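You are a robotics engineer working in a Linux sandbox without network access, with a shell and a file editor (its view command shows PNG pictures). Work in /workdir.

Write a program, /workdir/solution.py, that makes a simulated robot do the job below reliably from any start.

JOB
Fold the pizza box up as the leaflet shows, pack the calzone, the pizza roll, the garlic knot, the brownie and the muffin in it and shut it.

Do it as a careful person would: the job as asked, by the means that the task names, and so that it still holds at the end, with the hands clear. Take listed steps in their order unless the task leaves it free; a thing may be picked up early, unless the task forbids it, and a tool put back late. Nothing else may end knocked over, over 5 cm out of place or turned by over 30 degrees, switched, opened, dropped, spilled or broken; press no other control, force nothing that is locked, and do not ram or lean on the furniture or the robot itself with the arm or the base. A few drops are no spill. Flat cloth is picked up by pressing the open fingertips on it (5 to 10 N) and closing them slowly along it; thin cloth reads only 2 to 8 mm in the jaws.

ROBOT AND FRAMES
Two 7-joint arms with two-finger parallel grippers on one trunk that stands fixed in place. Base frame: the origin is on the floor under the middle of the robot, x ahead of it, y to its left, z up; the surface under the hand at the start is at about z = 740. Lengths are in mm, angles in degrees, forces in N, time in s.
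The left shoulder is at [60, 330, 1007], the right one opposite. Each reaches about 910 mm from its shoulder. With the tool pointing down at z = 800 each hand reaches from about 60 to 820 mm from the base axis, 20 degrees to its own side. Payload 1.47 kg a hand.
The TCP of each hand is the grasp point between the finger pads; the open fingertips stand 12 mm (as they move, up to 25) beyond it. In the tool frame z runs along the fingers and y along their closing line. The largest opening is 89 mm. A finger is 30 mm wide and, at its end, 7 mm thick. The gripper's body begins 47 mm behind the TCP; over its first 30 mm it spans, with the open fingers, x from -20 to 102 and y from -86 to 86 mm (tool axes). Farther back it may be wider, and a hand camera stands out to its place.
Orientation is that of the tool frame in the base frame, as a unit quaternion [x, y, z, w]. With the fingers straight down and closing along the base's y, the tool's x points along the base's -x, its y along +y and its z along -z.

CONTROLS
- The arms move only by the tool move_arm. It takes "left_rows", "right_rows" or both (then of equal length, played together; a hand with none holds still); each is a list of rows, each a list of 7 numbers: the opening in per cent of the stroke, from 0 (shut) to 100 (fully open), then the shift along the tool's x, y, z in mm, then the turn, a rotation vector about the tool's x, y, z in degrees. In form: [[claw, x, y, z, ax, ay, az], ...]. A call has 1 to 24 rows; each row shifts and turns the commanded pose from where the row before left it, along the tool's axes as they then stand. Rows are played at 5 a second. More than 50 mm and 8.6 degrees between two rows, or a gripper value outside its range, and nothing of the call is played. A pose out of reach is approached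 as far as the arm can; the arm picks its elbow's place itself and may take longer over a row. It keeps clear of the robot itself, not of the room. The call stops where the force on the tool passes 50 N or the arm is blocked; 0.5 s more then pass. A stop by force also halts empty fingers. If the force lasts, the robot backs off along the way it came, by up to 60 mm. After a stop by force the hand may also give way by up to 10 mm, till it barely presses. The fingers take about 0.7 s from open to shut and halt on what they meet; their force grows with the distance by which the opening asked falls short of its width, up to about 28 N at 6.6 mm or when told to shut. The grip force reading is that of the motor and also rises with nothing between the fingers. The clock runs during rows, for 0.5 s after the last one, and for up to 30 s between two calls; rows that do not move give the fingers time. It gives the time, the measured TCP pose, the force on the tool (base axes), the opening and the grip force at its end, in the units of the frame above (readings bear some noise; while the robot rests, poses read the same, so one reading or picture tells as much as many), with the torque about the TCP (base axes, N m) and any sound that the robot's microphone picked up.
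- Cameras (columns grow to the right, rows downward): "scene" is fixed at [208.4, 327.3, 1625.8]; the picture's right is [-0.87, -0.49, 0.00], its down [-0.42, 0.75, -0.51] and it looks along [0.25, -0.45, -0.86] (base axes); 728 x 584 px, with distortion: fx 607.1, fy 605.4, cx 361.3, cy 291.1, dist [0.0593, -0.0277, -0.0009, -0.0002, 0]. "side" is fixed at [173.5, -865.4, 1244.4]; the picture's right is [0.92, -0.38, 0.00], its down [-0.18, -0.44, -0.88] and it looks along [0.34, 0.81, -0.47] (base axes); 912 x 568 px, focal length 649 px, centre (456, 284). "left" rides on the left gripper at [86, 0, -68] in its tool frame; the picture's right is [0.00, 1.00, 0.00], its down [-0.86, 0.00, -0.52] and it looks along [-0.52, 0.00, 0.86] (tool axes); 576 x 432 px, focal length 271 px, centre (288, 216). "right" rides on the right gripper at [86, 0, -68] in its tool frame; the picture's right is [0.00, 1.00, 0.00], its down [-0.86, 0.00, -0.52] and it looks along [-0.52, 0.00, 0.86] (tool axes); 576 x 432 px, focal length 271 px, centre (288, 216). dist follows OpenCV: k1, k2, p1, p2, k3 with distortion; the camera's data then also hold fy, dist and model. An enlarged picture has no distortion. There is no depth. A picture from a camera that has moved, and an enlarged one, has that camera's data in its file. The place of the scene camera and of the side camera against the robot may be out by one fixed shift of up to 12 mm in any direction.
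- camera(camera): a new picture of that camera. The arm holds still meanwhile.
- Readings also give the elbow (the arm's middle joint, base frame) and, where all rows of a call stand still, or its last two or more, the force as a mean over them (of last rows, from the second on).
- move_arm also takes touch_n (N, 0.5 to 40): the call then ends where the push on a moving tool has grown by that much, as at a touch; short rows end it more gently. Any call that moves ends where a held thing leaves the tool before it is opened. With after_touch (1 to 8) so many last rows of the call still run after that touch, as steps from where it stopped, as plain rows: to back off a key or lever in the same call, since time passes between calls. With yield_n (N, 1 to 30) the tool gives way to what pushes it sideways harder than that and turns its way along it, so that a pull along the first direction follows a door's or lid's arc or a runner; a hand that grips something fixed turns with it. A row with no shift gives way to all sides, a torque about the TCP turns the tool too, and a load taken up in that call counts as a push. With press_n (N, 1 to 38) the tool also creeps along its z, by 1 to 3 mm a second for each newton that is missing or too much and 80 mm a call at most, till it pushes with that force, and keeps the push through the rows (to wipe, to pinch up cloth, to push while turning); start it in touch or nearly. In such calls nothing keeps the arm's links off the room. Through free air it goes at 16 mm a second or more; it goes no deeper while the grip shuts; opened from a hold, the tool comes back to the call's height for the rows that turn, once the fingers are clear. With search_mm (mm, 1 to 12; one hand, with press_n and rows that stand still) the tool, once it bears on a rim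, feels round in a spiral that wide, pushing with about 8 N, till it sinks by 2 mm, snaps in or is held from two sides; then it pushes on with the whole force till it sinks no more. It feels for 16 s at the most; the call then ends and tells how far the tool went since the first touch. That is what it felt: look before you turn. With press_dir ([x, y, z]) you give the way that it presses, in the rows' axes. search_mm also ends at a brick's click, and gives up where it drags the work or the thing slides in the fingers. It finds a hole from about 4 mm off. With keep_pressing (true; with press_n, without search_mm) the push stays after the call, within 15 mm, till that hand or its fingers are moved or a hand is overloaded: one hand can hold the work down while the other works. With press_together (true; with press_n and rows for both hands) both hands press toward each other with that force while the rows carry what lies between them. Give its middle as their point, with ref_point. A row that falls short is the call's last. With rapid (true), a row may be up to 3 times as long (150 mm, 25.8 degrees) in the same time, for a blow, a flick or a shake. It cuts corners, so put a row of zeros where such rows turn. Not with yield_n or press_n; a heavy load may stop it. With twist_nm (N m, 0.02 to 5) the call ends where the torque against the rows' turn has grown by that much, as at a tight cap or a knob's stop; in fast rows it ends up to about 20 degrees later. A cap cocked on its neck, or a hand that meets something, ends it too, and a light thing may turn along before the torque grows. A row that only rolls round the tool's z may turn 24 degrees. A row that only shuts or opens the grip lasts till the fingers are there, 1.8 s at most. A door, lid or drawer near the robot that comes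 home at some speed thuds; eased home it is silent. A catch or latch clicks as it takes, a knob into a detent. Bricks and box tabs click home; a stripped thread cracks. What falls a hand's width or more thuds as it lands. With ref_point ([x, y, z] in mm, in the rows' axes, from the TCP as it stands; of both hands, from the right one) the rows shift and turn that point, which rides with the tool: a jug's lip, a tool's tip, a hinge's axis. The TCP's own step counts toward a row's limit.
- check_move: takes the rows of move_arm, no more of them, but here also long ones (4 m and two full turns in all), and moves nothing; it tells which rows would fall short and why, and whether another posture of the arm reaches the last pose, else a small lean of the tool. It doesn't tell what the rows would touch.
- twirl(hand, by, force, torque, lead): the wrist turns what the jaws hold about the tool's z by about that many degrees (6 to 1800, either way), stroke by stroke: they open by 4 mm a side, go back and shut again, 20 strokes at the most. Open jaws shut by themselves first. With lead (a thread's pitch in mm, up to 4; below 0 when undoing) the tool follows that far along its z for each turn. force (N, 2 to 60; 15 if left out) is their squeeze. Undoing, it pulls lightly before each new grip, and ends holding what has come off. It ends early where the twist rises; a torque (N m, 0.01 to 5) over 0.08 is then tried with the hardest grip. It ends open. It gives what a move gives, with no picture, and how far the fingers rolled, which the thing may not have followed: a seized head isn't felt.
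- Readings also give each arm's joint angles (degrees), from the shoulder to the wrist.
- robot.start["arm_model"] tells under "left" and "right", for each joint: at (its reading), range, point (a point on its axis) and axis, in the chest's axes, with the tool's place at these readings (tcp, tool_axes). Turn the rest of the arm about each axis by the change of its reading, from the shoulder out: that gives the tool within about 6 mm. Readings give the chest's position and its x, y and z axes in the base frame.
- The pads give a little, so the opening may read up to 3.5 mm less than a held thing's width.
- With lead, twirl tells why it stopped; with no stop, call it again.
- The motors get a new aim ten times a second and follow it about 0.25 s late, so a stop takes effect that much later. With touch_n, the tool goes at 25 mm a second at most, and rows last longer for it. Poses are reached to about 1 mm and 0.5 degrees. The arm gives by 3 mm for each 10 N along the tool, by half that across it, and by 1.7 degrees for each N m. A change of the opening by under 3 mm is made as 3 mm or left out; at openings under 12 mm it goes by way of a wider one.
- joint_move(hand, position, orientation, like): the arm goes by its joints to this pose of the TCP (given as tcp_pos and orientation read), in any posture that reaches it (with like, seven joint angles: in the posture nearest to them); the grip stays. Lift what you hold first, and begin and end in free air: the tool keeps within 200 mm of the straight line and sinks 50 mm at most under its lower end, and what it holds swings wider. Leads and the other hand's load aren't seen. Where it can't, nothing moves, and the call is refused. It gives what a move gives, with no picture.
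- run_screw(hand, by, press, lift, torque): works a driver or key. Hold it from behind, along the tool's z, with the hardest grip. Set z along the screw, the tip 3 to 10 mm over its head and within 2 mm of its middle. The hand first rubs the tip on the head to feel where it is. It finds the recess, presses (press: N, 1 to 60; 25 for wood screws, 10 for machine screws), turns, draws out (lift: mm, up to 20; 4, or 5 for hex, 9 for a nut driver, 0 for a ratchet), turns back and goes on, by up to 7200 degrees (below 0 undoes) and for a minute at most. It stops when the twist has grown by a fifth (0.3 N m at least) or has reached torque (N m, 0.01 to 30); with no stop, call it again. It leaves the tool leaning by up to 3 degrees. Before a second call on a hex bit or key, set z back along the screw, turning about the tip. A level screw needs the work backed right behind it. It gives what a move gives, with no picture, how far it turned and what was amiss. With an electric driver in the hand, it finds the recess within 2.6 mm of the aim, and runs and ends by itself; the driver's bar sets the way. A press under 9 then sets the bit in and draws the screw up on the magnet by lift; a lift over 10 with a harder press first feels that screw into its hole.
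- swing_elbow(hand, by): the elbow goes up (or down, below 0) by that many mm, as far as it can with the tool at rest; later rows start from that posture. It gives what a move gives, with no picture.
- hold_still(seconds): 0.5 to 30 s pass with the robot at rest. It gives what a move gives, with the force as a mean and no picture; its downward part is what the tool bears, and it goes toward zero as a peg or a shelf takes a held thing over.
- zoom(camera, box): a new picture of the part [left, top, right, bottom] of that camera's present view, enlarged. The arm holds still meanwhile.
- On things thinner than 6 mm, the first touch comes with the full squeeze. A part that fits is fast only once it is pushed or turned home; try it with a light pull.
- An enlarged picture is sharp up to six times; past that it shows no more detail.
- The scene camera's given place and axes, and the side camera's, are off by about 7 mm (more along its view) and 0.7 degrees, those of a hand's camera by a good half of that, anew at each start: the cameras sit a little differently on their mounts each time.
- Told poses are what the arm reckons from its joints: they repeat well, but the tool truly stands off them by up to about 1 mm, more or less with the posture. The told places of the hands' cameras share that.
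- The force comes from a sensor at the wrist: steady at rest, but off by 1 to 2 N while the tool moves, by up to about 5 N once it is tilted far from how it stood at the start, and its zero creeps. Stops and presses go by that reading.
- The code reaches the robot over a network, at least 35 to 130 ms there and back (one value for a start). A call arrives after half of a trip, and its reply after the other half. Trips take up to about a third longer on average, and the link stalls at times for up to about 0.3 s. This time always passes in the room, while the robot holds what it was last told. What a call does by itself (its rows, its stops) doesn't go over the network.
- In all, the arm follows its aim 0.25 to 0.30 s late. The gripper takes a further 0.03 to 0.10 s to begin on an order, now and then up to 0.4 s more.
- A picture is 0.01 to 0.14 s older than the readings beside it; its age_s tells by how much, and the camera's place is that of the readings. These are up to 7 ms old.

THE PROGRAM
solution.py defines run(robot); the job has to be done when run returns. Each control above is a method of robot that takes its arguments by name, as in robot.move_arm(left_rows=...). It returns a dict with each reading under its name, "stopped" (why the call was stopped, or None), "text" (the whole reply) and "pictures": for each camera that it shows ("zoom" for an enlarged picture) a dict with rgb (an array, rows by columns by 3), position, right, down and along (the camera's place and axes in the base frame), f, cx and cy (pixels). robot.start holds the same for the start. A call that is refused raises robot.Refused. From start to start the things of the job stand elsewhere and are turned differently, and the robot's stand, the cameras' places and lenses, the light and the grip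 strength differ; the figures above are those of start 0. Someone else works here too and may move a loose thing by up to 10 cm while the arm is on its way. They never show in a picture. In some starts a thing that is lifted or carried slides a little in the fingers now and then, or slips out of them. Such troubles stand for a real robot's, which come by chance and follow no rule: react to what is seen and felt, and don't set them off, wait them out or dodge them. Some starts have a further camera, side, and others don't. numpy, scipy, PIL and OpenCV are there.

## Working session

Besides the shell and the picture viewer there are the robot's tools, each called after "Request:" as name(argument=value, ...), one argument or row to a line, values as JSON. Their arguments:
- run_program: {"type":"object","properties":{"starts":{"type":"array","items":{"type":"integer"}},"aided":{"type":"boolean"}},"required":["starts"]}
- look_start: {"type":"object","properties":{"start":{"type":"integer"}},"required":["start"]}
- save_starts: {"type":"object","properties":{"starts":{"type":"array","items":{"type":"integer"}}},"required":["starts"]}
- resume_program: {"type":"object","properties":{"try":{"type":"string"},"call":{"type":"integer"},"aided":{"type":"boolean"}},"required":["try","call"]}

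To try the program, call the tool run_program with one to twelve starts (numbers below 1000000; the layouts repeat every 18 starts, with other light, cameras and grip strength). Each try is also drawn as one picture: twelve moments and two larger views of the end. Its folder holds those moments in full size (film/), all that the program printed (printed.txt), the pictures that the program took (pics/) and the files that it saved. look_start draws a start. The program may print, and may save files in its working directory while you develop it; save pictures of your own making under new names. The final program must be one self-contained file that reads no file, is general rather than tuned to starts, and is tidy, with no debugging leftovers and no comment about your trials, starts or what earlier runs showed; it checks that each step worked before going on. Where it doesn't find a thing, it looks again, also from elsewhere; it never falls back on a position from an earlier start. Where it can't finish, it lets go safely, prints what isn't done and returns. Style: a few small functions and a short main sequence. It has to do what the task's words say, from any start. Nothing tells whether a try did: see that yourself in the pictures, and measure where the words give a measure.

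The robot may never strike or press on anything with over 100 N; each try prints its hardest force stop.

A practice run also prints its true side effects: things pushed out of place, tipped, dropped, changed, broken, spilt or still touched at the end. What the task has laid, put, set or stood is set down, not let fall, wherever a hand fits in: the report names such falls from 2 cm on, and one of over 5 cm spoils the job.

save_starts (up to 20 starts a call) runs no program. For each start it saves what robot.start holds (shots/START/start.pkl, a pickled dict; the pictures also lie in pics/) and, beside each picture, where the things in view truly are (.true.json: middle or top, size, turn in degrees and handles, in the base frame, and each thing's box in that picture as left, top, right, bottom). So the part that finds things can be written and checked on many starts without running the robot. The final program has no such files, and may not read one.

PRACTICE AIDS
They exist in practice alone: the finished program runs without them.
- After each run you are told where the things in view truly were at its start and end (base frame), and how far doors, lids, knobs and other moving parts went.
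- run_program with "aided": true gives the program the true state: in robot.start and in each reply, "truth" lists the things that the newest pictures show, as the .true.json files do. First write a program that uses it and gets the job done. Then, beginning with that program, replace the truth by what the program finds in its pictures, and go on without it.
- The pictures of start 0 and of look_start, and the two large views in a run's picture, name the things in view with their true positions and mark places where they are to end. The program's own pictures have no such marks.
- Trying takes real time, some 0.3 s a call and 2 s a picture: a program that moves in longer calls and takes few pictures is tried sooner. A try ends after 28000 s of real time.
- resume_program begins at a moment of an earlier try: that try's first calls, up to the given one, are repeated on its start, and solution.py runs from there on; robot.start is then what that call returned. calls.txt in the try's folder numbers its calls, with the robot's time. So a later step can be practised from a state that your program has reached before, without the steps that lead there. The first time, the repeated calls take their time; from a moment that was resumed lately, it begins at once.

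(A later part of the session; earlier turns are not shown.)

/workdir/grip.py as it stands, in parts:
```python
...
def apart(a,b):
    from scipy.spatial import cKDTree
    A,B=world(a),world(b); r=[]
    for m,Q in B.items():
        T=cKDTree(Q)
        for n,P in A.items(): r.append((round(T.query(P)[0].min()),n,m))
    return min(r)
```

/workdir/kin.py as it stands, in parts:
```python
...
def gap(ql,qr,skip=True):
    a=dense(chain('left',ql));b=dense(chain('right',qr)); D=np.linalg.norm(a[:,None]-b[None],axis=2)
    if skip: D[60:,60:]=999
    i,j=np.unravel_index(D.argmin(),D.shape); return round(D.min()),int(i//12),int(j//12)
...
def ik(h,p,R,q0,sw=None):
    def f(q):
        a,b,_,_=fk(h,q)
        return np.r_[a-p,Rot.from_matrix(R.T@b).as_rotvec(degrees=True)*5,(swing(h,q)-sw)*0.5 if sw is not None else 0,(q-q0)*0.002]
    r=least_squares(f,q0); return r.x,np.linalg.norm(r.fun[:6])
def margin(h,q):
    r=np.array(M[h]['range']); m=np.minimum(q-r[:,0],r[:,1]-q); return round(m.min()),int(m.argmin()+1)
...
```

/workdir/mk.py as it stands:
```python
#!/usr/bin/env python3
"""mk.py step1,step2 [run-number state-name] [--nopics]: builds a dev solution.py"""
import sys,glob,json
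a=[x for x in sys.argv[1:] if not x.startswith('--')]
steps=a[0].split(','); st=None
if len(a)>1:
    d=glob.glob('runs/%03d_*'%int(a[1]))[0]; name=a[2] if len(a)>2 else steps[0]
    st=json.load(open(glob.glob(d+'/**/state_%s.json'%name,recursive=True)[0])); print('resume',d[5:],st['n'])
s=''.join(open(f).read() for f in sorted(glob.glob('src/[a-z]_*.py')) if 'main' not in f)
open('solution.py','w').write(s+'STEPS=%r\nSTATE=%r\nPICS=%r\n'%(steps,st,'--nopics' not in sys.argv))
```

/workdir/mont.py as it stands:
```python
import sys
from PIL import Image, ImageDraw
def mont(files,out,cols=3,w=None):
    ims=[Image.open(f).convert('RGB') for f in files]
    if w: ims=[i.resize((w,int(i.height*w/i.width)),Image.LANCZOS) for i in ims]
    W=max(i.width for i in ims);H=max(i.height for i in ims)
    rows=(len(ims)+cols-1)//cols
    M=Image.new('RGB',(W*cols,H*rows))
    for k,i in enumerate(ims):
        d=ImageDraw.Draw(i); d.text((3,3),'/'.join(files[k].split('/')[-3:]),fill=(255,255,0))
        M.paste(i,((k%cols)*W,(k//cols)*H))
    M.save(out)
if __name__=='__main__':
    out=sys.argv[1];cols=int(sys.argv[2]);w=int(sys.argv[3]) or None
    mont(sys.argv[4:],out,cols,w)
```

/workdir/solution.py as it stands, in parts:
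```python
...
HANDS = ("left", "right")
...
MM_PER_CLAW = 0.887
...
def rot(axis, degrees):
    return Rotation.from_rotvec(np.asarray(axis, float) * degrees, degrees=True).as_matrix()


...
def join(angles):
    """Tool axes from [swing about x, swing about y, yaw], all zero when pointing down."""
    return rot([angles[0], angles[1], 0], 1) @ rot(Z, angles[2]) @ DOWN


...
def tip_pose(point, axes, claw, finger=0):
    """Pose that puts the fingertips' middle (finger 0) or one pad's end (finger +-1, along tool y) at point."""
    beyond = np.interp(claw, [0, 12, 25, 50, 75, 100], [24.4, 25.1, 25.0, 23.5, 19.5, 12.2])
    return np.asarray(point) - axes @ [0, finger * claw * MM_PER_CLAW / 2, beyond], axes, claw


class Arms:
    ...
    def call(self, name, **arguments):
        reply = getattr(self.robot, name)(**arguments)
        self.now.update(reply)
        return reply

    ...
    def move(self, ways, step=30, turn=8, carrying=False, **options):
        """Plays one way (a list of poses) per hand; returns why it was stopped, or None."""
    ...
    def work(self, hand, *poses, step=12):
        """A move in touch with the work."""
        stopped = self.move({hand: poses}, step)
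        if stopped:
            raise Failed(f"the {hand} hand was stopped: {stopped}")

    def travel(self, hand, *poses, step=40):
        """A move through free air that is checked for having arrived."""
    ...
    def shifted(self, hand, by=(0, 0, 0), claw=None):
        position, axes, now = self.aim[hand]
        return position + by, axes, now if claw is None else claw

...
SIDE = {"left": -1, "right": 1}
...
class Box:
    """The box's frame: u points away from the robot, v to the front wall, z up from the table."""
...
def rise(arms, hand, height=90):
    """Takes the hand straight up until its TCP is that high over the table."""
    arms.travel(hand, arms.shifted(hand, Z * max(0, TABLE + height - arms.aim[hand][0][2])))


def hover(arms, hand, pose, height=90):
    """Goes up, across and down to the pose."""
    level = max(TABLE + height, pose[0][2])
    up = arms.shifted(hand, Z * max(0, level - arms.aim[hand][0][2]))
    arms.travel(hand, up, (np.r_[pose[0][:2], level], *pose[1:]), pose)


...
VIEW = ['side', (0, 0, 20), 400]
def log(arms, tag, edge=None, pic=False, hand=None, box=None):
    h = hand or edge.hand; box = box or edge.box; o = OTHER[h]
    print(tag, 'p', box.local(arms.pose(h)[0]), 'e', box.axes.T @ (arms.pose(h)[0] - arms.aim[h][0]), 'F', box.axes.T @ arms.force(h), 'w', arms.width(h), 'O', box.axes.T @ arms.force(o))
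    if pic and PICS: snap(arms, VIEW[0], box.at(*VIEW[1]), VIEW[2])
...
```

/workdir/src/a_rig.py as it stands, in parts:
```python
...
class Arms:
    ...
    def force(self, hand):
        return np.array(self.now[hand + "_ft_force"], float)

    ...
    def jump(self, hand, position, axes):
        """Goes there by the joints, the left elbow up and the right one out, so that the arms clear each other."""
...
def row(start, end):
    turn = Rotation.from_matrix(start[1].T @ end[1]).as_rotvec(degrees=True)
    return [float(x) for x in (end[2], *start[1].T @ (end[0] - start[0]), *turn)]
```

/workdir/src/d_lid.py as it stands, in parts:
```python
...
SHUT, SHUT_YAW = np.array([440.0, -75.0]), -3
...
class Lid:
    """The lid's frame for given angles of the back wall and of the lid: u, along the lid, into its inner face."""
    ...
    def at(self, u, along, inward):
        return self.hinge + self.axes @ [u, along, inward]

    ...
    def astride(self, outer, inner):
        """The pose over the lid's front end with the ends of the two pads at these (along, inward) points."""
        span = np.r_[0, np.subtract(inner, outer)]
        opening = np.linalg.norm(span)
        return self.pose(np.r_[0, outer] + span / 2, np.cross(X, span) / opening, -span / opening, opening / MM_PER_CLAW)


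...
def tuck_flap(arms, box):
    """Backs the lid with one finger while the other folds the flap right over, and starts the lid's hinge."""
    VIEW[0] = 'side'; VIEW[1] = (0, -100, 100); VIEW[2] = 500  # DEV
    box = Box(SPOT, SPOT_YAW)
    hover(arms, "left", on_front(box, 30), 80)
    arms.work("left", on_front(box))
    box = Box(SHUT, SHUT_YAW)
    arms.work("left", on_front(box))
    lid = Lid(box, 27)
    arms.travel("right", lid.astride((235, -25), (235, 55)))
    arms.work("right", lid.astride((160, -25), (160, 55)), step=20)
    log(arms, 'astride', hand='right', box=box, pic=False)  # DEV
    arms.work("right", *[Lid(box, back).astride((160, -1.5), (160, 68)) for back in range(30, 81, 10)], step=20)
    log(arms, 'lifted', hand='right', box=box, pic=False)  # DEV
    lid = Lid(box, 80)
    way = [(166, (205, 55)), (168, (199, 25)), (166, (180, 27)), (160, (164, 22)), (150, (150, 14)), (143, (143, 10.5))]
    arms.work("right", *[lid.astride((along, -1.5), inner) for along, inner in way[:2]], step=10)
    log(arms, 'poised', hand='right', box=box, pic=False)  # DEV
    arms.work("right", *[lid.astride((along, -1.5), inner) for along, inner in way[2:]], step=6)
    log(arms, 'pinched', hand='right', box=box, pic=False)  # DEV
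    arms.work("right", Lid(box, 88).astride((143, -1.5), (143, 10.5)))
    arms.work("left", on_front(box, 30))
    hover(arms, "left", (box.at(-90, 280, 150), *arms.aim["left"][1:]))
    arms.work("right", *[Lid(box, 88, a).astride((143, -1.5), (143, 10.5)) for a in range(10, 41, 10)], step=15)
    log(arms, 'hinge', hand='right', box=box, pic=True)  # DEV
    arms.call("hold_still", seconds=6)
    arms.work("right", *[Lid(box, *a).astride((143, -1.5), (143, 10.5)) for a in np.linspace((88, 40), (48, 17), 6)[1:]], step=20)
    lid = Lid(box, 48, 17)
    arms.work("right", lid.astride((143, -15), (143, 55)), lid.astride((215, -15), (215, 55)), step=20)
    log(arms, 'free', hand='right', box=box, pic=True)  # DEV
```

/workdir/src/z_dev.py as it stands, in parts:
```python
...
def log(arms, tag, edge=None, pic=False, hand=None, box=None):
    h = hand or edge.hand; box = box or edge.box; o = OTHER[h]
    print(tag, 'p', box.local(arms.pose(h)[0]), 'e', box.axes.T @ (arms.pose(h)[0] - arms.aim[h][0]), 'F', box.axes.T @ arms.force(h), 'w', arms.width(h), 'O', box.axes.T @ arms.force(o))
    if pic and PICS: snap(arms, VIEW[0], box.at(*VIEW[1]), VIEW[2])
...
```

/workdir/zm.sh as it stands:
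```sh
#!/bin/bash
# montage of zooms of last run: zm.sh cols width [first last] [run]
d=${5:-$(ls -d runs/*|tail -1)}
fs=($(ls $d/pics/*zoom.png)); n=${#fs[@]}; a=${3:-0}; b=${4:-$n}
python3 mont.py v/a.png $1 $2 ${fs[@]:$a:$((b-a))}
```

Request:
resume_program(
  try="039_start16",
  call=300,
  aided=true,
)

```text
start 16: the program ran to its end; ended at 468 s after 34 calls; force stops 0; side effects: none; picture: runs/042_start16/film.png
truly, at the start (base frame, mm): pizza box middle [397.0, -127.0, 741.0], turned 165.0 degrees; calzone middle [320.0, 193.0, 764.0], turned -93.0 degrees; pizza box inside top [397.0, -129.0, 743.0], turned 165.0 degrees; pizza roll middle [422.0, 191.0, 763.0], turned -93.0 degrees; garlic knot middle [524.0, 186.0, 763.0], turned -93.0 degrees; brownie middle [368.0, 122.0, 763.0], turned -93.0 degrees; muffin middle [470.0, 117.0, 766.0], turned -93.0 degrees; dishtowel middle [677.0, 156.0, 768.0], its own corners [[634.0, 176.0, 741.0], [664.0, 237.0, 766.0], [632.0, 220.0, 768.0], [717.0, 38.0, 754.0]], 16% lying open; pizza box right side middle [291.0, -98.0, 741.0], turned to 0.0 degrees (shut 90.0, open 0.0); pizza box back wall middle [367.0, -239.0, 741.0], turned to -0.0 degrees (shut 90.0, open 0.0); bread board middle [420.0, 155.0, 746.0], turned -93.0 degrees; pizza box right back ear middle [260.0, -209.0, 741.0], turned to 0.0 degrees (shut 90.0, open 0.0); pizza box left side middle [504.0, -157.0, 741.0], turned to 0.0 degrees (shut 90.0, open 0.0); pizza box front wall middle [428.0, -16.0, 741.0], turned to -0.0 degrees (shut 90.0, open 0.0); pizza box right front ear middle [322.0, 16.0, 741.0], turned to -0.0 degrees (shut 90.0, open 0.0); pizza box wall top middle [435.0, 8.0, 741.0], turned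 to 0.0 degrees (shut 90.0, open 0.0)
truly, at the end (base frame, mm): pizza box middle [437.0, -78.0, 741.0], turned 178.0 degrees; calzone middle [436.0, -79.0, 755.0], turned -96.0 degrees; pizza box inside top [436.0, -79.0, 743.0], turned 178.0 degrees; pizza roll middle [393.0, -119.0, 754.0], turned -92.0 degrees; garlic knot middle [477.0, -121.0, 754.0], turned -92.0 degrees; brownie middle [396.0, -34.0, 754.0], turned -92.0 degrees; muffin middle [481.0, -37.0, 757.0], turned -92.0 degrees; pizza box left lid wing middle [522.0, -260.0, 846.0], turned to 60.6 degrees (shut 90.0, open 0.0); pizza box wall top middle [440.0, 13.0, 785.0], turned to 77.9 degrees (shut 90.0, open 0.0); pizza box inner wall middle [440.0, 10.0, 765.0], turned to 101.0 degrees (shut 90.0, open 0.0); pizza box front wall middle [440.0, 17.0, 763.0], turned to 89.5 degrees (shut 90.0, open 0.0); pizza box right front ear middle [378.0, 16.0, 764.0], turned to 89.5 degrees (shut 90.0, open 0.0); pizza box left front ear middle [502.0, 11.0, 764.0], turned to 89.5 degrees (shut 90.0, open 0.0); pizza box right side middle [347.0, -74.0, 763.0], turned to 88.5 degrees (shut 90.0, open 0.0); pizza box left side middle [526.0, -81.0, 763.0], turned to 88.4 degrees (shut 90.0, open 0.0); pizza box left back ear middle [498.0, -174.0, 764.0], turned to 83.0 degrees (shut 90.0, open 0.0)
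truly, parts that move: pizza box right side turns from 90 (shut) to 0 (open) degrees: 0 at the start, 0 to 88.6 on the way, 88.5 at the end; pizza box back wall turns from 90 (shut) to 0 (open) degrees: -0 at the start, -0 to 43.6 on the way, 35.8 at the end; pizza box right back ear turns from 90 (shut) to 0 (open) degrees: 0 at the start, 0 to 88.9 on the way, 83.2 at the end; pizza box left side turns from 90 (shut) to 0 (open) degrees: 0 at the start, 0 to 88.4 on the way, 88.4 at the end; pizza box front wall turns from 90 (shut) to 0 (open) degrees: -0 at the start, -0 to 89.5 on the way, 89.5 at the end; pizza box right front ear turns from 90 (shut) to 0 (open) degrees: -0 at the start, -0 to 89.5 on the way, 89.5 at the end; pizza box wall top turns from 90 (shut) to 0 (open) degrees: 0 at the start, 0 to 77.9 on the way, 77.9 at the end; pizza box lid flap turns from 90 (shut) to 0 (open) degrees: 99.9 at the start, 99.8 to 99.9 on the way, 99.8 at the end
 1 -110   16]
in p [ 101.9 -175.9  177.2] e [ 0.9 -0.1  0.4] F [ 3.8 -0.  -0.4] w 0.0 O [-3.6  0.1  0.7]
     ([436.0, -79.0, 742.0], 178.0, 0) rlw=100 llw=100 lf=100 lid=15 rbe=84 lbe=84 bw=42 rs=89 ls=88
        rlw[ -82 -162  116] llw[  81 -163  117] lf[  -2 -207  187] lid[  -1 -174  105] bw[   0 -110   16]
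arc p [101.1 -14.2 164.1] e [0.  0.5 0.7] F [2.5 0.9 1.3] w 0.0 O [-3.4 -1.1  1.3]
     ([436.0, -78.0, 741.0], 178.0, 0) llw=97 rlw=102 lf=100 lid=31 rs=88 ls=88 lbe=89 rbe=89 rfe=90
        llw[ 83 -47 121] rlw[-80 -47 122] lf[  0 -12 197] lid[  0 -63 126]
arc p [100.2  11.6 138.1] e [-0.8  1.  -0.6] F [-0.5 -0.   0.7] w 0.0 O [ 0.1 -0.4  1. ]
     ([437.0, -78.0, 741.0], 178.0, 0) ls=88 rs=88 rfe=90 lfe=90 wt=78 lbe=83 iw=101 rbe=83 fw=90
        
arc p [100.5  31.9  95.5] e [-0.6  1.3 -0. ] F [-0.4  0.2  0.5] w 0.0 O [ 0.3 -0.4  0.6]
     ([437.0, -78.0, 741.0], 178.0, 0) ls=88 rs=88 rfe=90 lfe=90 wt=78 iw=101 fw=90 lbe=83 rbe=83
        
arc p [100.3  35.5  74. ] e [-0.8  1.  -0.4] F [-0.5  0.1  0.5] w 0.0 O [ 0.1 -0.5  1.1]
     ([437.0, -78.0, 741.0], 178.0, 0) ls=88 rs=88 lfe=90 wt=78 iw=101 fw=90 lbe=83 rbe=83 bw=36
        bw[  -1 -111   14]
out p [131.5  35.5  73.6] e [-1.5  1.  -0.8] F [-0.4  0.6  0.7] w 0.0 O [ 0.1 -0.1  1. ]
     ([437.0, -78.0, 741.0], 178.0, 0) ls=88 rs=88 rfe=90 lfe=90 wt=78 iw=101 fw=90 lbe=83 rbe=83
        
== press_lid call 320 t 439.6
press p [-0.1 50.1 93.6] e [-0.1  0.1 -0.8] F [ 0.2 -0.3  1.3] w 0.0 O [-0.7  0.3  0.7]
     ([437.0, -78.0, 741.0], 178.0, 0) wt=78 iw=101 fw=90 rfe=90 lfe=90 llw=61 rs=88 ls=88 rbe=83
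        llw[  91 -179  106]
press p [-0.4 49.8 78.7] e [-0.4 -0.2 -0.7] F [ 0.1 -0.5  1. ] w 0.0 O [-0.6  0.4  0.7]
     ([437.0, -78.0, 741.0], 178.0, 0) wt=78 iw=101 fw=90 rfe=90 lfe=90 llw=61 rs=88 ls=88 rbe=83
        llw[  91 -179  106]
press p [-0.3 49.8 67.4] e [-0.3 -0.2 -1. ] F [ 0.  -0.9  1. ] w 0.0 O [-0.6  0.3  0.5]
     ([437.0, -78.0, 741.0], 178.0, 0) wt=78 iw=101 fw=90 rfe=90 lfe=90 rs=88 llw=61 ls=88 rbe=83
        llw[  91 -179  106]
free p [ -0.4  49.9 149.8] e [-0.4 -0.1 -0.2] F [ 0.3 -0.3  0.9] w 0.0 O [-0.5  0.3  0.5]
     ([437.0, -78.0, 741.0], 178.0, 0) llw=61 wt=78 iw=101 fw=90 rfe=90 lfe=90 rs=88 ls=88 lbe=83
        llw[  91 -179  106]
free p [ -0.3  49.9 149.4] e [-0.3 -0.1 -0.6] F [ 0.3 -0.6  0.5] w 0.0 O [-0.6  0.4  0.6]
     ([437.0, -78.0, 741.0], 178.0, 0) llw=61 wt=78 iw=101 fw=90 rfe=90 lfe=90 rs=88 ls=88 lbe=83
        llw[  91 -179  106]
== end call 334 t 468.0
```

```bash
cd /workdir && ./zm.sh 4 450
```

```text
(no output)
```

View /workdir/v/a.png

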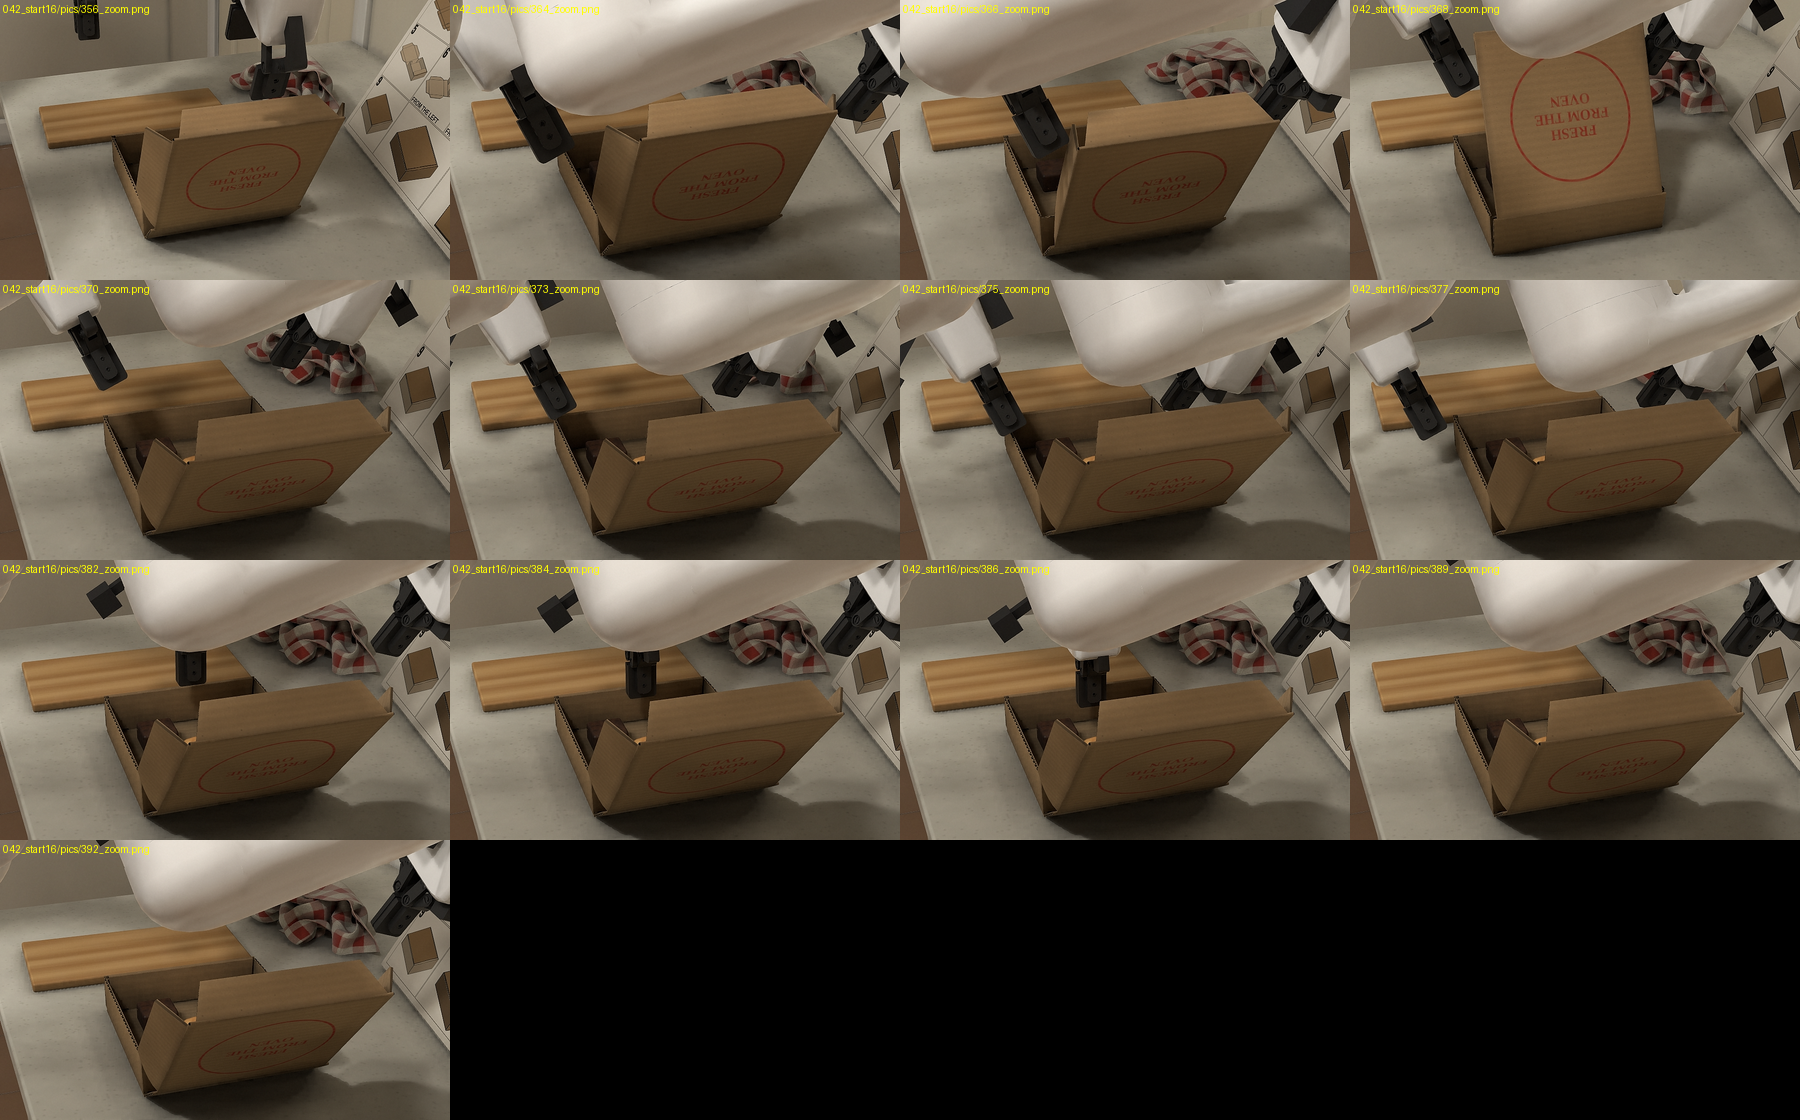

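```bash
cd /workdir && cat > src/f_shut.py <<'E'


# ---------------------------------------------------------------- shutting

def at_wing(box, hand, lid, out, lift=0):
    """The pose with a fingertip's corner that far out beside the hand's wing; the other left finger lies on the lid."""
    side, lid = SIDE[hand], Lid(box, 88, lid)
    axes = box.axes @ rot(X, 22 * side) @ rot(Y, 22 * side) @ join([0, 0, 50 if hand == "left" else -180])
    claw = (22.5 + lift) / (axes[:, 1] @ lid.axes[:, 2]) / MM_PER_CLAW if hand == "left" else 0
    return tip_pose(lid.at(side * out, 120, 21) + 15 * axes[:, 0], axes, claw, 1)


def guide_wings(arms, box):
    """Pushes both wings in and leads the lid down by them until they are inside the side walls."""
    VIEW[0] = 'side'; VIEW[1] = (0, -50, 80); VIEW[2] = 450  # DEV
    box = Box(SHUT, SHUT_YAW)
    def both(*way, step):
        return arms.move({h: [at_wing(box, h, *place) for place in way] for h in HANDS}, step)
    arms.travel("left", at_wing(box, "left", 40, 150, 10))
    arms.work("left", at_wing(box, "left", 40, 104, 10), at_wing(box, "left", 40, 104))
    log(arms, 'holds', hand='left', box=box, pic=True)  # DEV
    lid = Lid(box, 88, 40)
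    arms.work("right", lid.astride((143, -12), (143, 50)), lid.astride((185, -20), (205, 45)), step=20)
    log(arms, 'free', hand='left', box=box, pic=True)  # DEV
    hover(arms, "right", at_wing(box, "right", 40, 122), 260)
    log(arms, 'beside', hand='right', box=box, pic=True)  # DEV
    both((40, 102), (40, 78), step=6)
    log(arms, 'in', hand='right', box=box, pic=True)  # DEV
    for way in ([(50, 78), (60, 78)], [(68, 78), (75, 78)]):
        both(*way, step=8)
        log(arms, 'arc', hand='right', box=box, pic=True)  # DEV
    both((75, 95), step=8)
    log(arms, 'out', hand='right', box=box, pic=True)  # DEV
    arms.work("right", at_wing(box, "right", 75, 125))
    arms.travel("right", arms.shifted("right", box.axes @ [0, -100, 100]))
    rise(arms, "left", 130)
    log(arms, 'free', hand='left', box=box, pic=True)  # DEV


def press_lid(arms, box):
    VIEW[0] = 'side'; VIEW[1] = (0, -50, 80); VIEW[2] = 450  # DEV
    axes = box.axes @ join([0, 0, 0])
    hover(arms, "left", tip_pose(box.at(0, 50, 110), axes, 0), 130)
    for z in (60, 44):
        arms.work("left", tip_pose(box.at(0, 50, z), axes, 0), step=4)
        log(arms, 'press', hand='left', box=box, pic=True)  # DEV
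    arms.call("hold_still", seconds=6)
    rise(arms, "left", 150)
    log(arms, 'free', hand='left', box=box, pic=True)  # DEV
    arms.call("hold_still", seconds=10)
    log(arms, 'free', hand='left', box=box, pic=True)  # DEV
E
python3 - <<'E'
s=open('src/d_lid.py').read()
i=s.index('''    arms.work("right", *[Lid(box, *a).astride''')
s=s[:i]
open('src/d_lid.py','w').write(s)
E
cat runs/039_start16/calls.txt | sed -n 280,302p | tr '\n' ';'
./mk.py tuck_flap,guide_wings,press_lid 38 && python3 - <<'E'
exec(open('solution.py').read())
import kin,grip
box=Box(SHUT,SHUT_YAW)
R0=Lid(box,88,40).astride((143,-1.5),(143,10.5)); R1=Lid(box,88,40).astride((185, -20), (205, 45));R2=Lid(box,88,40).astride((143, -12), (143, 50))
for R in (R0,R2,R1):
  L=at_wing(box,'left',40,104)
  print(grip.apart(L,R),L[2])
  for sw in (10,40):
    qr=np.array([-48.9,71.1,81.6,118.0,-76.6,74.1,20.1]); ql=np.array([50,0,0,110,0,70,-120.])
    ql,el=kin.ik('left',L[0],L[1],ql); qr,er=kin.ik('right',R[0],R[1],qr,sw)
    print(ql,round(el),qr,round(er),kin.gap(ql,qr,True),kin.margin('left',ql),kin.margin('right',qr))
E
```

```text
280 378.1 s move_arm;281 378.1 s zoom;282 378.2 s camera;283 379.9 s move_arm;284 381.1 s move_arm;285 382.7 s move_arm;286 385.7 s move_arm;287 387.1 s move_arm;288 390.2 s move_arm;289 392.4 s move_arm;290 395.0 s move_arm;291 396.3 s move_arm;292 397.3 s move_arm;293 399.9 s move_arm;294 402.1 s move_arm;295 402.2 s camera;296 402.3 s zoom;297 408.9 s hold_still;298 412.5 s move_arm;299 414.1 s move_arm;300 414.2 s zoom;301 414.2 s camera;302 416.7 s move_arm;resume 038_start16 281
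(39, 'body', 'body') 36.39445141093101
[ 47.  -2.   7. 144. -31.   8. -44.] 0 [ 29.  26.  22.  95. -30.  94.  62.] 0 (153, 4, 3) (37, 4) (84, 6)
[ 47.  -2.   7. 144. -31.   8. -44.] 0 [  0.  43.  65.  92. -50. 109.  76.] 0 (182, 5, 3) (37, 4) (69, 6)
(37, 'body', 'body') 36.39445141093101
[ 47.  -2.   7. 144. -31.   8. -44.] 0 [ 31.  28.  21.  94. -30.  94.  63.] 0 (147, 4, 3) (37, 4) (84, 6)
[ 47.  -2.   7. 144. -31.   8. -44.] 0 [  3.  44.  63.  91. -50. 108.  76.] 0 (178, 5, 3) (37, 4) (70, 6)
(51, 'body', 'body') 36.39445141093101
[ 47.  -2.   7. 144. -31.   8. -44.] 0 [ 17.  18.  31.  99. -22.  83.  58.] 0 (182, 4, 3) (37, 4) (82, 4)
[ 47.  -2.   7. 144. -31.   8. -44.] 0 [-13.  38.  75.  97. -44.  96.  73.] 0 (205, 4, 5) (37, 4) (80, 2)
```

Request:
resume_program(
  try="038_start16",
  call=281,
  aided=true,
)

```text
start 16: the program ran to its end; ended at 415 s after 20 calls; force stops 0; side effects: pizza box lid is still touched; pizza box flap is still touched; picture: runs/043_start16/film.png
truly, at the start (base frame, mm): pizza box middle [397.0, -127.0, 741.0], turned 165.0 degrees; calzone middle [320.0, 193.0, 764.0], turned -93.0 degrees; pizza box inside top [397.0, -129.0, 743.0], turned 165.0 degrees; pizza roll middle [422.0, 191.0, 763.0], turned -93.0 degrees; garlic knot middle [524.0, 186.0, 763.0], turned -93.0 degrees; brownie middle [368.0, 122.0, 763.0], turned -93.0 degrees; muffin middle [470.0, 117.0, 766.0], turned -93.0 degrees; dishtowel middle [677.0, 156.0, 768.0], its own corners [[634.0, 176.0, 741.0], [664.0, 237.0, 766.0], [632.0, 220.0, 768.0], [717.0, 38.0, 754.0]], 16% lying open; pizza box right side middle [291.0, -98.0, 741.0], turned to 0.0 degrees (shut 90.0, open 0.0); pizza box back wall middle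 [367.0, -239.0, 741.0], turned to -0.0 degrees (shut 90.0, open 0.0); bread board middle [420.0, 155.0, 746.0], turned -93.0 degrees; pizza box right back ear middle [260.0, -209.0, 741.0], turned to 0.0 degrees (shut 90.0, open 0.0); pizza box left side middle [504.0, -157.0, 741.0], turned to 0.0 degrees (shut 90.0, open 0.0); pizza box front wall middle [428.0, -16.0, 741.0], turned to -0.0 degrees (shut 90.0, open 0.0); pizza box right front ear middle [322.0, 16.0, 741.0], turned to -0.0 degrees (shut 90.0, open 0.0); pizza box wall top middle [435.0, 8.0, 741.0], turned to 0.0 degrees (shut 90.0, open 0.0)
truly, at the end (base frame, mm): pizza box middle [442.0, -65.0, 742.0], turned 177.0 degrees; calzone middle [442.0, -67.0, 755.0], turned -97.0 degrees; pizza box inside top [442.0, -67.0, 743.0], turned 177.0 degrees; pizza roll middle [398.0, -106.0, 754.0], turned -93.0 degrees; garlic knot middle [482.0, -110.0, 755.0], turned -93.0 degrees; brownie middle [402.0, -22.0, 754.0], turned -93.0 degrees; muffin middle [487.0, -26.0, 757.0], turned -93.0 degrees; pizza box lid flap middle [442.0, -63.0, 915.0], turned to 165.4 degrees (shut 90.0, open 0.0); pizza box lid middle [440.0, -108.0, 858.0], turned to 34.2 degrees (shut 90.0, open 0.0); pizza box right lid wing middle [348.0, -90.0, 852.0], turned to 60.0 degrees (shut 90.0, open 0.0); pizza box left lid wing middle [533.0, -99.0, 852.0], turned to 60.2 degrees (shut 90.0, open 0.0); pizza box right side middle [353.0, -60.0, 763.0], turned to 88.6 degrees (shut 90.0, open 0.0); pizza box wall top middle [447.0, 26.0, 785.0], turned to 78.0 degrees (shut 90.0, open 0.0); pizza box inner wall middle [447.0, 22.0, 765.0], turned to 100.9 degrees (shut 90.0, open 0.0); pizza box left side middle [532.0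, -70.0, 763.0], turned to 88.4 degrees (shut 90.0, open 0.0); pizza box front wall middle [447.0, 29.0, 763.0], turned to 89.5 degrees (shut 90.0, open 0.0)
truly, parts that move: pizza box right side turns from 90 (shut) to 0 (open) degrees: 0 at the start, 0 to 88.6 on the way, 88.6 at the end; pizza box back wall turns from 90 (shut) to 0 (open) degrees: -0 at the start, -0 to 81.8 on the way, 81.8 at the end; pizza box right back ear turns from 90 (shut) to 0 (open) degrees: 0 at the start, 0 to 88.8 on the way, 88.8 at the end; pizza box left side turns from 90 (shut) to 0 (open) degrees: 0 at the start, 0 to 88.5 on the way, 88.4 at the end; pizza box front wall turns from 90 (shut) to 0 (open) degrees: -0 at the start, -0 to 89.6 on the way, 89.5 at the end; pizza box right front ear turns from 90 (shut) to 0 (open) degrees: -0 at the start, -0 to -0 on the way, -0 at the end; pizza box wall top turns from 90 (shut) to 0 (open) degrees: 0 at the start, 0 to 79.1 on the way, 78 at the end; pizza box left front ear turns from 90 (shut) to 0 (open) degrees: 89.5 at the start, 89.5 to 89.6 on the way, 89.5 at the end
== tuck_flap call 281 t 378.1
astride p [   0.1 -281.1  113.7] e [ 0.1  0.4 -0.2] F [-0.9  0.3  0.4] w 80.4 O [-1.2 -0.1  3.6]
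lifted p [ -0.3 -99.4 225.4] e [-0.3  0.4 -0. ] F [-0.5 -0.3  0.2] w 69.5 O [-1.1 -0.4  4. ]
poised p [  -0.5 -141.9  239. ] e [-0.5  0.3  0.3] F [-0.7 -0.   0.3] w 40.9 O [-0.9  0.4  3. ]
pinched p [   0.3 -126.3  211.6] e [ 0.3 -0.   1.4] F [-1.4 -0.8  3.9] w 12.3 O [-0.9  1.   4.5]
hinge p [ -0.5  11.8 174.3] e [-0.5  0.3  0.1] F [-0.2 -0.1  1.6] w 12.7 O [ 0.3 -0.3  0.9]
     ([442.0, -66.0, 741.0], 177.0, 0) lf=166 lid=34 rlw=60 llw=60 wt=78 iw=101 rs=89 ls=88
        lf[  0   2 174] lid[ -1 -43 118] rlw[-94 -29 112] llw[ 93 -29 112]
== guide_wings call 297 t 408.9
SHORT left [19.1 73.4 -0.6] 32.012821109253004 [77.4, -16.1, -24.9, 153.1, -27.0, 20.1, -21.8]
SHORT left [19.1 73.5 -0.6] 32.097114484661034 [77.3, -16.1, -24.9, 153.2, -27.0, 20.1, -21.8]
SHORT left [19.1 73.5 -0.6] 32.097114484661034 [77.3, -16.1, -24.9, 153.2, -27.0, 20.1, -21.8]
FAILED the left hand does not reach [288. -88. 899.]
```

```bash
cd /workdir && ./zm.sh 4 450 1
```

```text
(no output)
```

View /workdir/v/a.png

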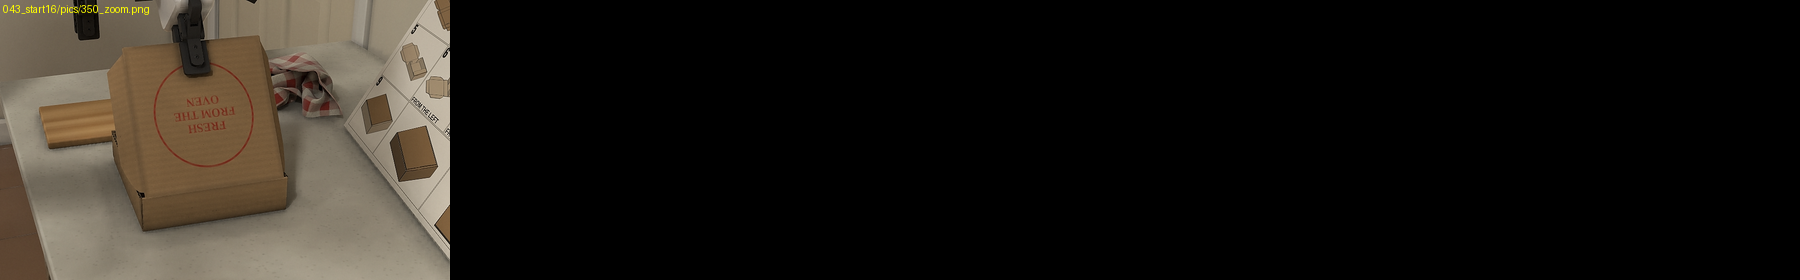

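```bash
cd /workdir && cat > src/y_exp.py <<'E'

def why(arms, box):
    box = Box(SHUT, SHUT_YAW)
    for k in range(3):
        print(arms.now['right_joint angles'], arms.now['left_joint angles'], arms.now['right_elbow'], arms.now['left_elbow'])
        print(arms.robot.check_move(left_rows=[row(arms.aim['left'], at_wing(box, 'left', 40, 150, 10)), row(at_wing(box, 'left', 40, 150, 10), at_wing(box, 'left', 40, 78))])['text'])
        if k < 2: print(arms.call('swing_elbow', hand='right', by=-60)['text'][:100])
E
./mk.py why,guide_wings,press_lid 43 guide_wings
```

```text
resume 043_start16 297
```

Request:
resume_program(
  try="043_start16",
  call=297,
  aided=true,
)

```text
start 16: the program ran to its end; ended at 415 s after 10 calls; force stops 0; side effects: pizza box lid is still touched; pizza box flap is still touched; picture: runs/044_start16/film.png
truly, at the start (base frame, mm): pizza box middle [397.0, -127.0, 741.0], turned 165.0 degrees; calzone middle [320.0, 193.0, 764.0], turned -93.0 degrees; pizza box inside top [397.0, -129.0, 743.0], turned 165.0 degrees; pizza roll middle [422.0, 191.0, 763.0], turned -93.0 degrees; garlic knot middle [524.0, 186.0, 763.0], turned -93.0 degrees; brownie middle [368.0, 122.0, 763.0], turned -93.0 degrees; muffin middle [470.0, 117.0, 766.0], turned -93.0 degrees; dishtowel middle [677.0, 156.0, 768.0], its own corners [[634.0, 176.0, 741.0], [664.0, 237.0, 766.0], [632.0, 220.0, 768.0], [717.0, 38.0, 754.0]], 16% lying open; pizza box right side middle [291.0, -98.0, 741.0], turned to 0.0 degrees (shut 90.0, open 0.0); pizza box back wall middle [367.0, -239.0, 741.0], turned to -0.0 degrees (shut 90.0, open 0.0); bread board middle [420.0, 155.0, 746.0], turned -93.0 degrees; pizza box right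 back ear middle [260.0, -209.0, 741.0], turned to 0.0 degrees (shut 90.0, open 0.0); pizza box left side middle [504.0, -157.0, 741.0], turned to 0.0 degrees (shut 90.0, open 0.0); pizza box front wall middle [428.0, -16.0, 741.0], turned to -0.0 degrees (shut 90.0, open 0.0); pizza box right front ear middle [322.0, 16.0, 741.0], turned to -0.0 degrees (shut 90.0, open 0.0); pizza box wall top middle [435.0, 8.0, 741.0], turned to 0.0 degrees (shut 90.0, open 0.0)
truly, at the end (base frame, mm): pizza box middle [442.0, -66.0, 741.0], turned 177.0 degrees; calzone middle [441.0, -67.0, 755.0], turned -96.0 degrees; pizza box inside top [442.0, -68.0, 743.0], turned 177.0 degrees; pizza roll middle [398.0, -107.0, 754.0], turned -93.0 degrees; garlic knot middle [481.0, -110.0, 754.0], turned -93.0 degrees; brownie middle [402.0, -22.0, 754.0], turned -93.0 degrees; muffin middle [487.0, -26.0, 757.0], turned -93.0 degrees; pizza box lid flap middle [442.0, -64.0, 914.0], turned to 165.5 degrees (shut 90.0, open 0.0); pizza box lid middle [440.0, -109.0, 858.0], turned to 34.3 degrees (shut 90.0, open 0.0); pizza box right lid wing middle [348.0, -91.0, 852.0], turned to 60.0 degrees (shut 90.0, open 0.0); pizza box left lid wing middle [533.0, -100.0, 852.0], turned to 60.2 degrees (shut 90.0, open 0.0); pizza box wall top middle [446.0, 25.0, 785.0], turned to 78.0 degrees (shut 90.0, open 0.0); bread board middle [420.0, 155.0, 746.0], turned -93.0 degrees; pizza box inner wall middle [446.0, 21.0, 765.0], turned to 100.9 degrees (shut 90.0, open 0.0); pizza box right side middle [352.0, -62.0, 763.0], turned to 88.6 degrees (shut 90.0, open 0.0); pizza box left side middle [531.0, -71.0, 763.0], turned to 88.4 degrees (shut 90.0, open 0.0)
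truly, parts that move: pizza box right side turns from 90 (shut) to 0 (open) degrees: 0 at the start, 0 to 88.6 on the way, 88.6 at the end; pizza box back wall turns from 90 (shut) to 0 (open) degrees: -0 at the start, -0 to 81.8 on the way, 81.8 at the end; pizza box right back ear turns from 90 (shut) to 0 (open) degrees: 0 at the start, 0 to 88.8 on the way, 88.8 at the end; pizza box left side turns from 90 (shut) to 0 (open) degrees: 0 at the start, 0 to 88.5 on the way, 88.4 at the end; pizza box front wall turns from 90 (shut) to 0 (open) degrees: -0 at the start, -0 to 89.6 on the way, 89.5 at the end; pizza box right front ear turns from 90 (shut) to 0 (open) degrees: -0 at the start, -0 to -0 on the way, -0 at the end; pizza box wall top turns from 90 (shut) to 0 (open) degrees: 0 at the start, 0 to 79.1 on the way, 78 at the end; pizza box left front ear turns from 90 (shut) to 0 (open) degrees: 89.5 at the start, 89.5 to 89.6 on the way, 89.5 at the end
== why call 297 t 408.9
[-85.4, -40.7, 118.2, 96.3, 5.1, 86.4, 33.6] [40.4, -22.8, -18.8, 151.8, -9.0, 50.3, 25.8] [89.0, -117.0, 1213.0] [18.9, 387.0, 1295.9]
left hand would fall short: row 2 (row 2: the arm would meet the other arm; short by 67.0 mm and 0.0 degrees; no clear posture reaches the last pose from here; it does with the tool turned by [-10.0, -12.0, 1.0] degrees about the base axes)
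clock: 410.2
left_tcp_pos: [365.2, 209.2, 890.0]
left_orientation: [1.0, -0.025, -0.001, 0.002]
left
[-77.7, -57.7, 100.5, 95.5, 22.2, 90.5, 19.9] [40.4, -22.8, -18.8, 151.7, -9.0, 50.3, 25.8] [56.8, -71.9, 1155.0] [18.9, 387.0, 1295.9]
left hand would fall short: row 1, 2 (row 1: the arm would meet the other arm; short by 253.0 mm and 105.0 degrees; no clear posture reaches the last pose from here; it does with the tool turned by [-14.0, -3.0, -5.0] degrees about the base axes)
clock: 411.4
left_tcp_pos: [365.2, 209.2, 889.9]
left_orientation: [1.0, -0.025, -0.001, 0.002]
left
[-76.6, -72.9, 88.7, 94.1, 35.7, 97.5, 9.5] [40.4, -22.8, -18.8, 151.8, -9.1, 50.3, 25.8] [45.8, -46.0, 1094.0] [18.9, 387.0, 1295.9]
left hand would fall short: row 1, 2 (row 1: the arm would meet the other arm; short by 270.0 mm and 113.0 degrees; no clear posture reaches the last pose from here; it does with the tool turned by [-28.0, -5.0, -9.0] degrees about the base axes)
== guide_wings call 303 t 411.4
SHORT left [ 63.3 243.3  -6.5] 105.51711217587959 [47.6, -24.5, -18.0, 154.1, -7.8, 44.3, 10.6]
SHORT left [ 62.7 244.3  -6.5] 105.51711217587959 [47.5, -24.7, -18.1, 154.3, -7.8, 44.4, 10.6]
SHORT left [ 62.7 244.3  -6.5] 105.55000985956285 [47.5, -24.7, -18.1, 154.3, -7.8, 44.4, 10.6]
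FAILED the left hand does not reach [288. -88. 899.]
```

```bash
cd /workdir && ./zm.sh 4 450 1; head -12 $(ls -d runs/*|tail -1)/printed.txt
```

```text
== why call 297 t 408.9
[-85.4, -40.7, 118.2, 96.3, 5.1, 86.4, 33.6] [40.4, -22.8, -18.8, 151.8, -9.0, 50.3, 25.8] [89.0, -117.0, 1213.0] [18.9, 387.0, 1295.9]
left hand would fall short: row 2 (row 2: the arm would meet the other arm; short by 67.0 mm and 0.0 degrees; no clear posture reaches the last pose from here; it does with the tool turned by [-10.0, -12.0, 1.0] degrees about the base axes)
clock: 410.2
left_tcp_pos: [365.2, 209.2, 890.0]
left_orientation: [1.0, -0.025, -0.001, 0.002]
left
[-77.7, -57.7, 100.5, 95.5, 22.2, 90.5, 19.9] [40.4, -22.8, -18.8, 151.7, -9.0, 50.3, 25.8] [56.8, -71.9, 1155.0] [18.9, 387.0, 1295.9]
left hand would fall short: row 1, 2 (row 1: the arm would meet the other arm; short by 253.0 mm and 105.0 degrees; no clear posture reaches the last pose from here; it does with the tool turned by [-14.0, -3.0, -5.0] degrees about the base axes)
clock: 411.4
left_tcp_pos: [365.2, 209.2, 889.9]
left_orientation: [1.0, -0.025, -0.001, 0.002]ls: cannot access 'runs/044_start16/pics/*zoom.png': No such file or directory
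Traceback (most recent call last):
  File "/workdir/mont.py", line 15, in <module>
    mont(sys.argv[4:],out,cols,w)
    ~~~~^^^^^^^^^^^^^^^^^^^^^^^^^
  File "/workdir/mont.py", line 6, in mont
    W=max(i.width for i in ims);H=max(i.height for i in ims)
ValueError: max() iterable argument is empty
```

View /workdir/v/a.png

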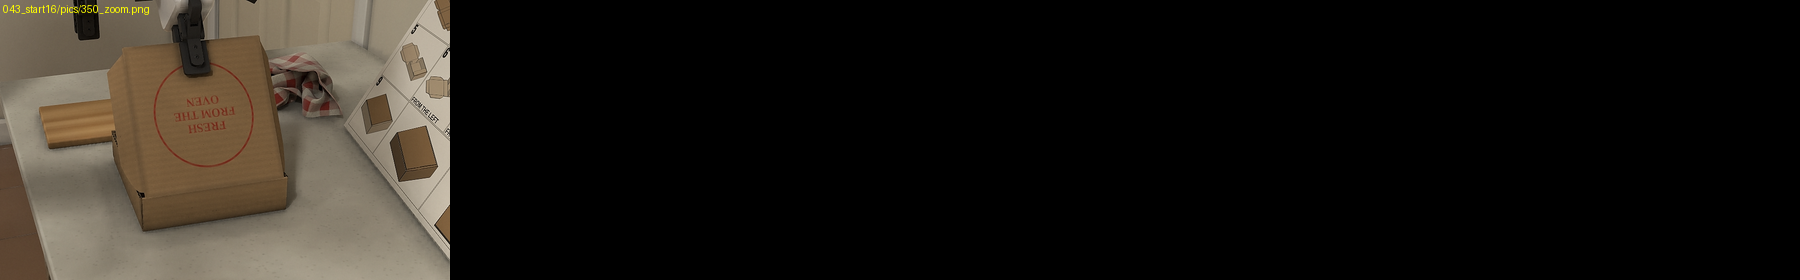

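```bash
cd /workdir && rm src/y_exp.py && python3 - <<'E'
s=open('src/d_lid.py').read()
s=s.replace('''    arms.travel("right", lid.astride((235, -25), (235, 55)))
''','''    arms.jump("right", *lid.astride((250, -25), (250, 55))[:2])
    arms.travel("right", lid.astride((235, -25), (235, 55)))
''')
open('src/d_lid.py','w').write(s)
s=open('src/z_dev.py').read()
s=s.replace("""'O', box.axes.T @ arms.force(o))""","""'O', box.axes.T @ arms.force(o), 'Rel', np.round(arms.now['right_elbow']))""")
open('src/z_dev.py','w').write(s)
E
./mk.py tuck_flap,guide_wings,press_lid 38
```

```text
resume 038_start16 281
```

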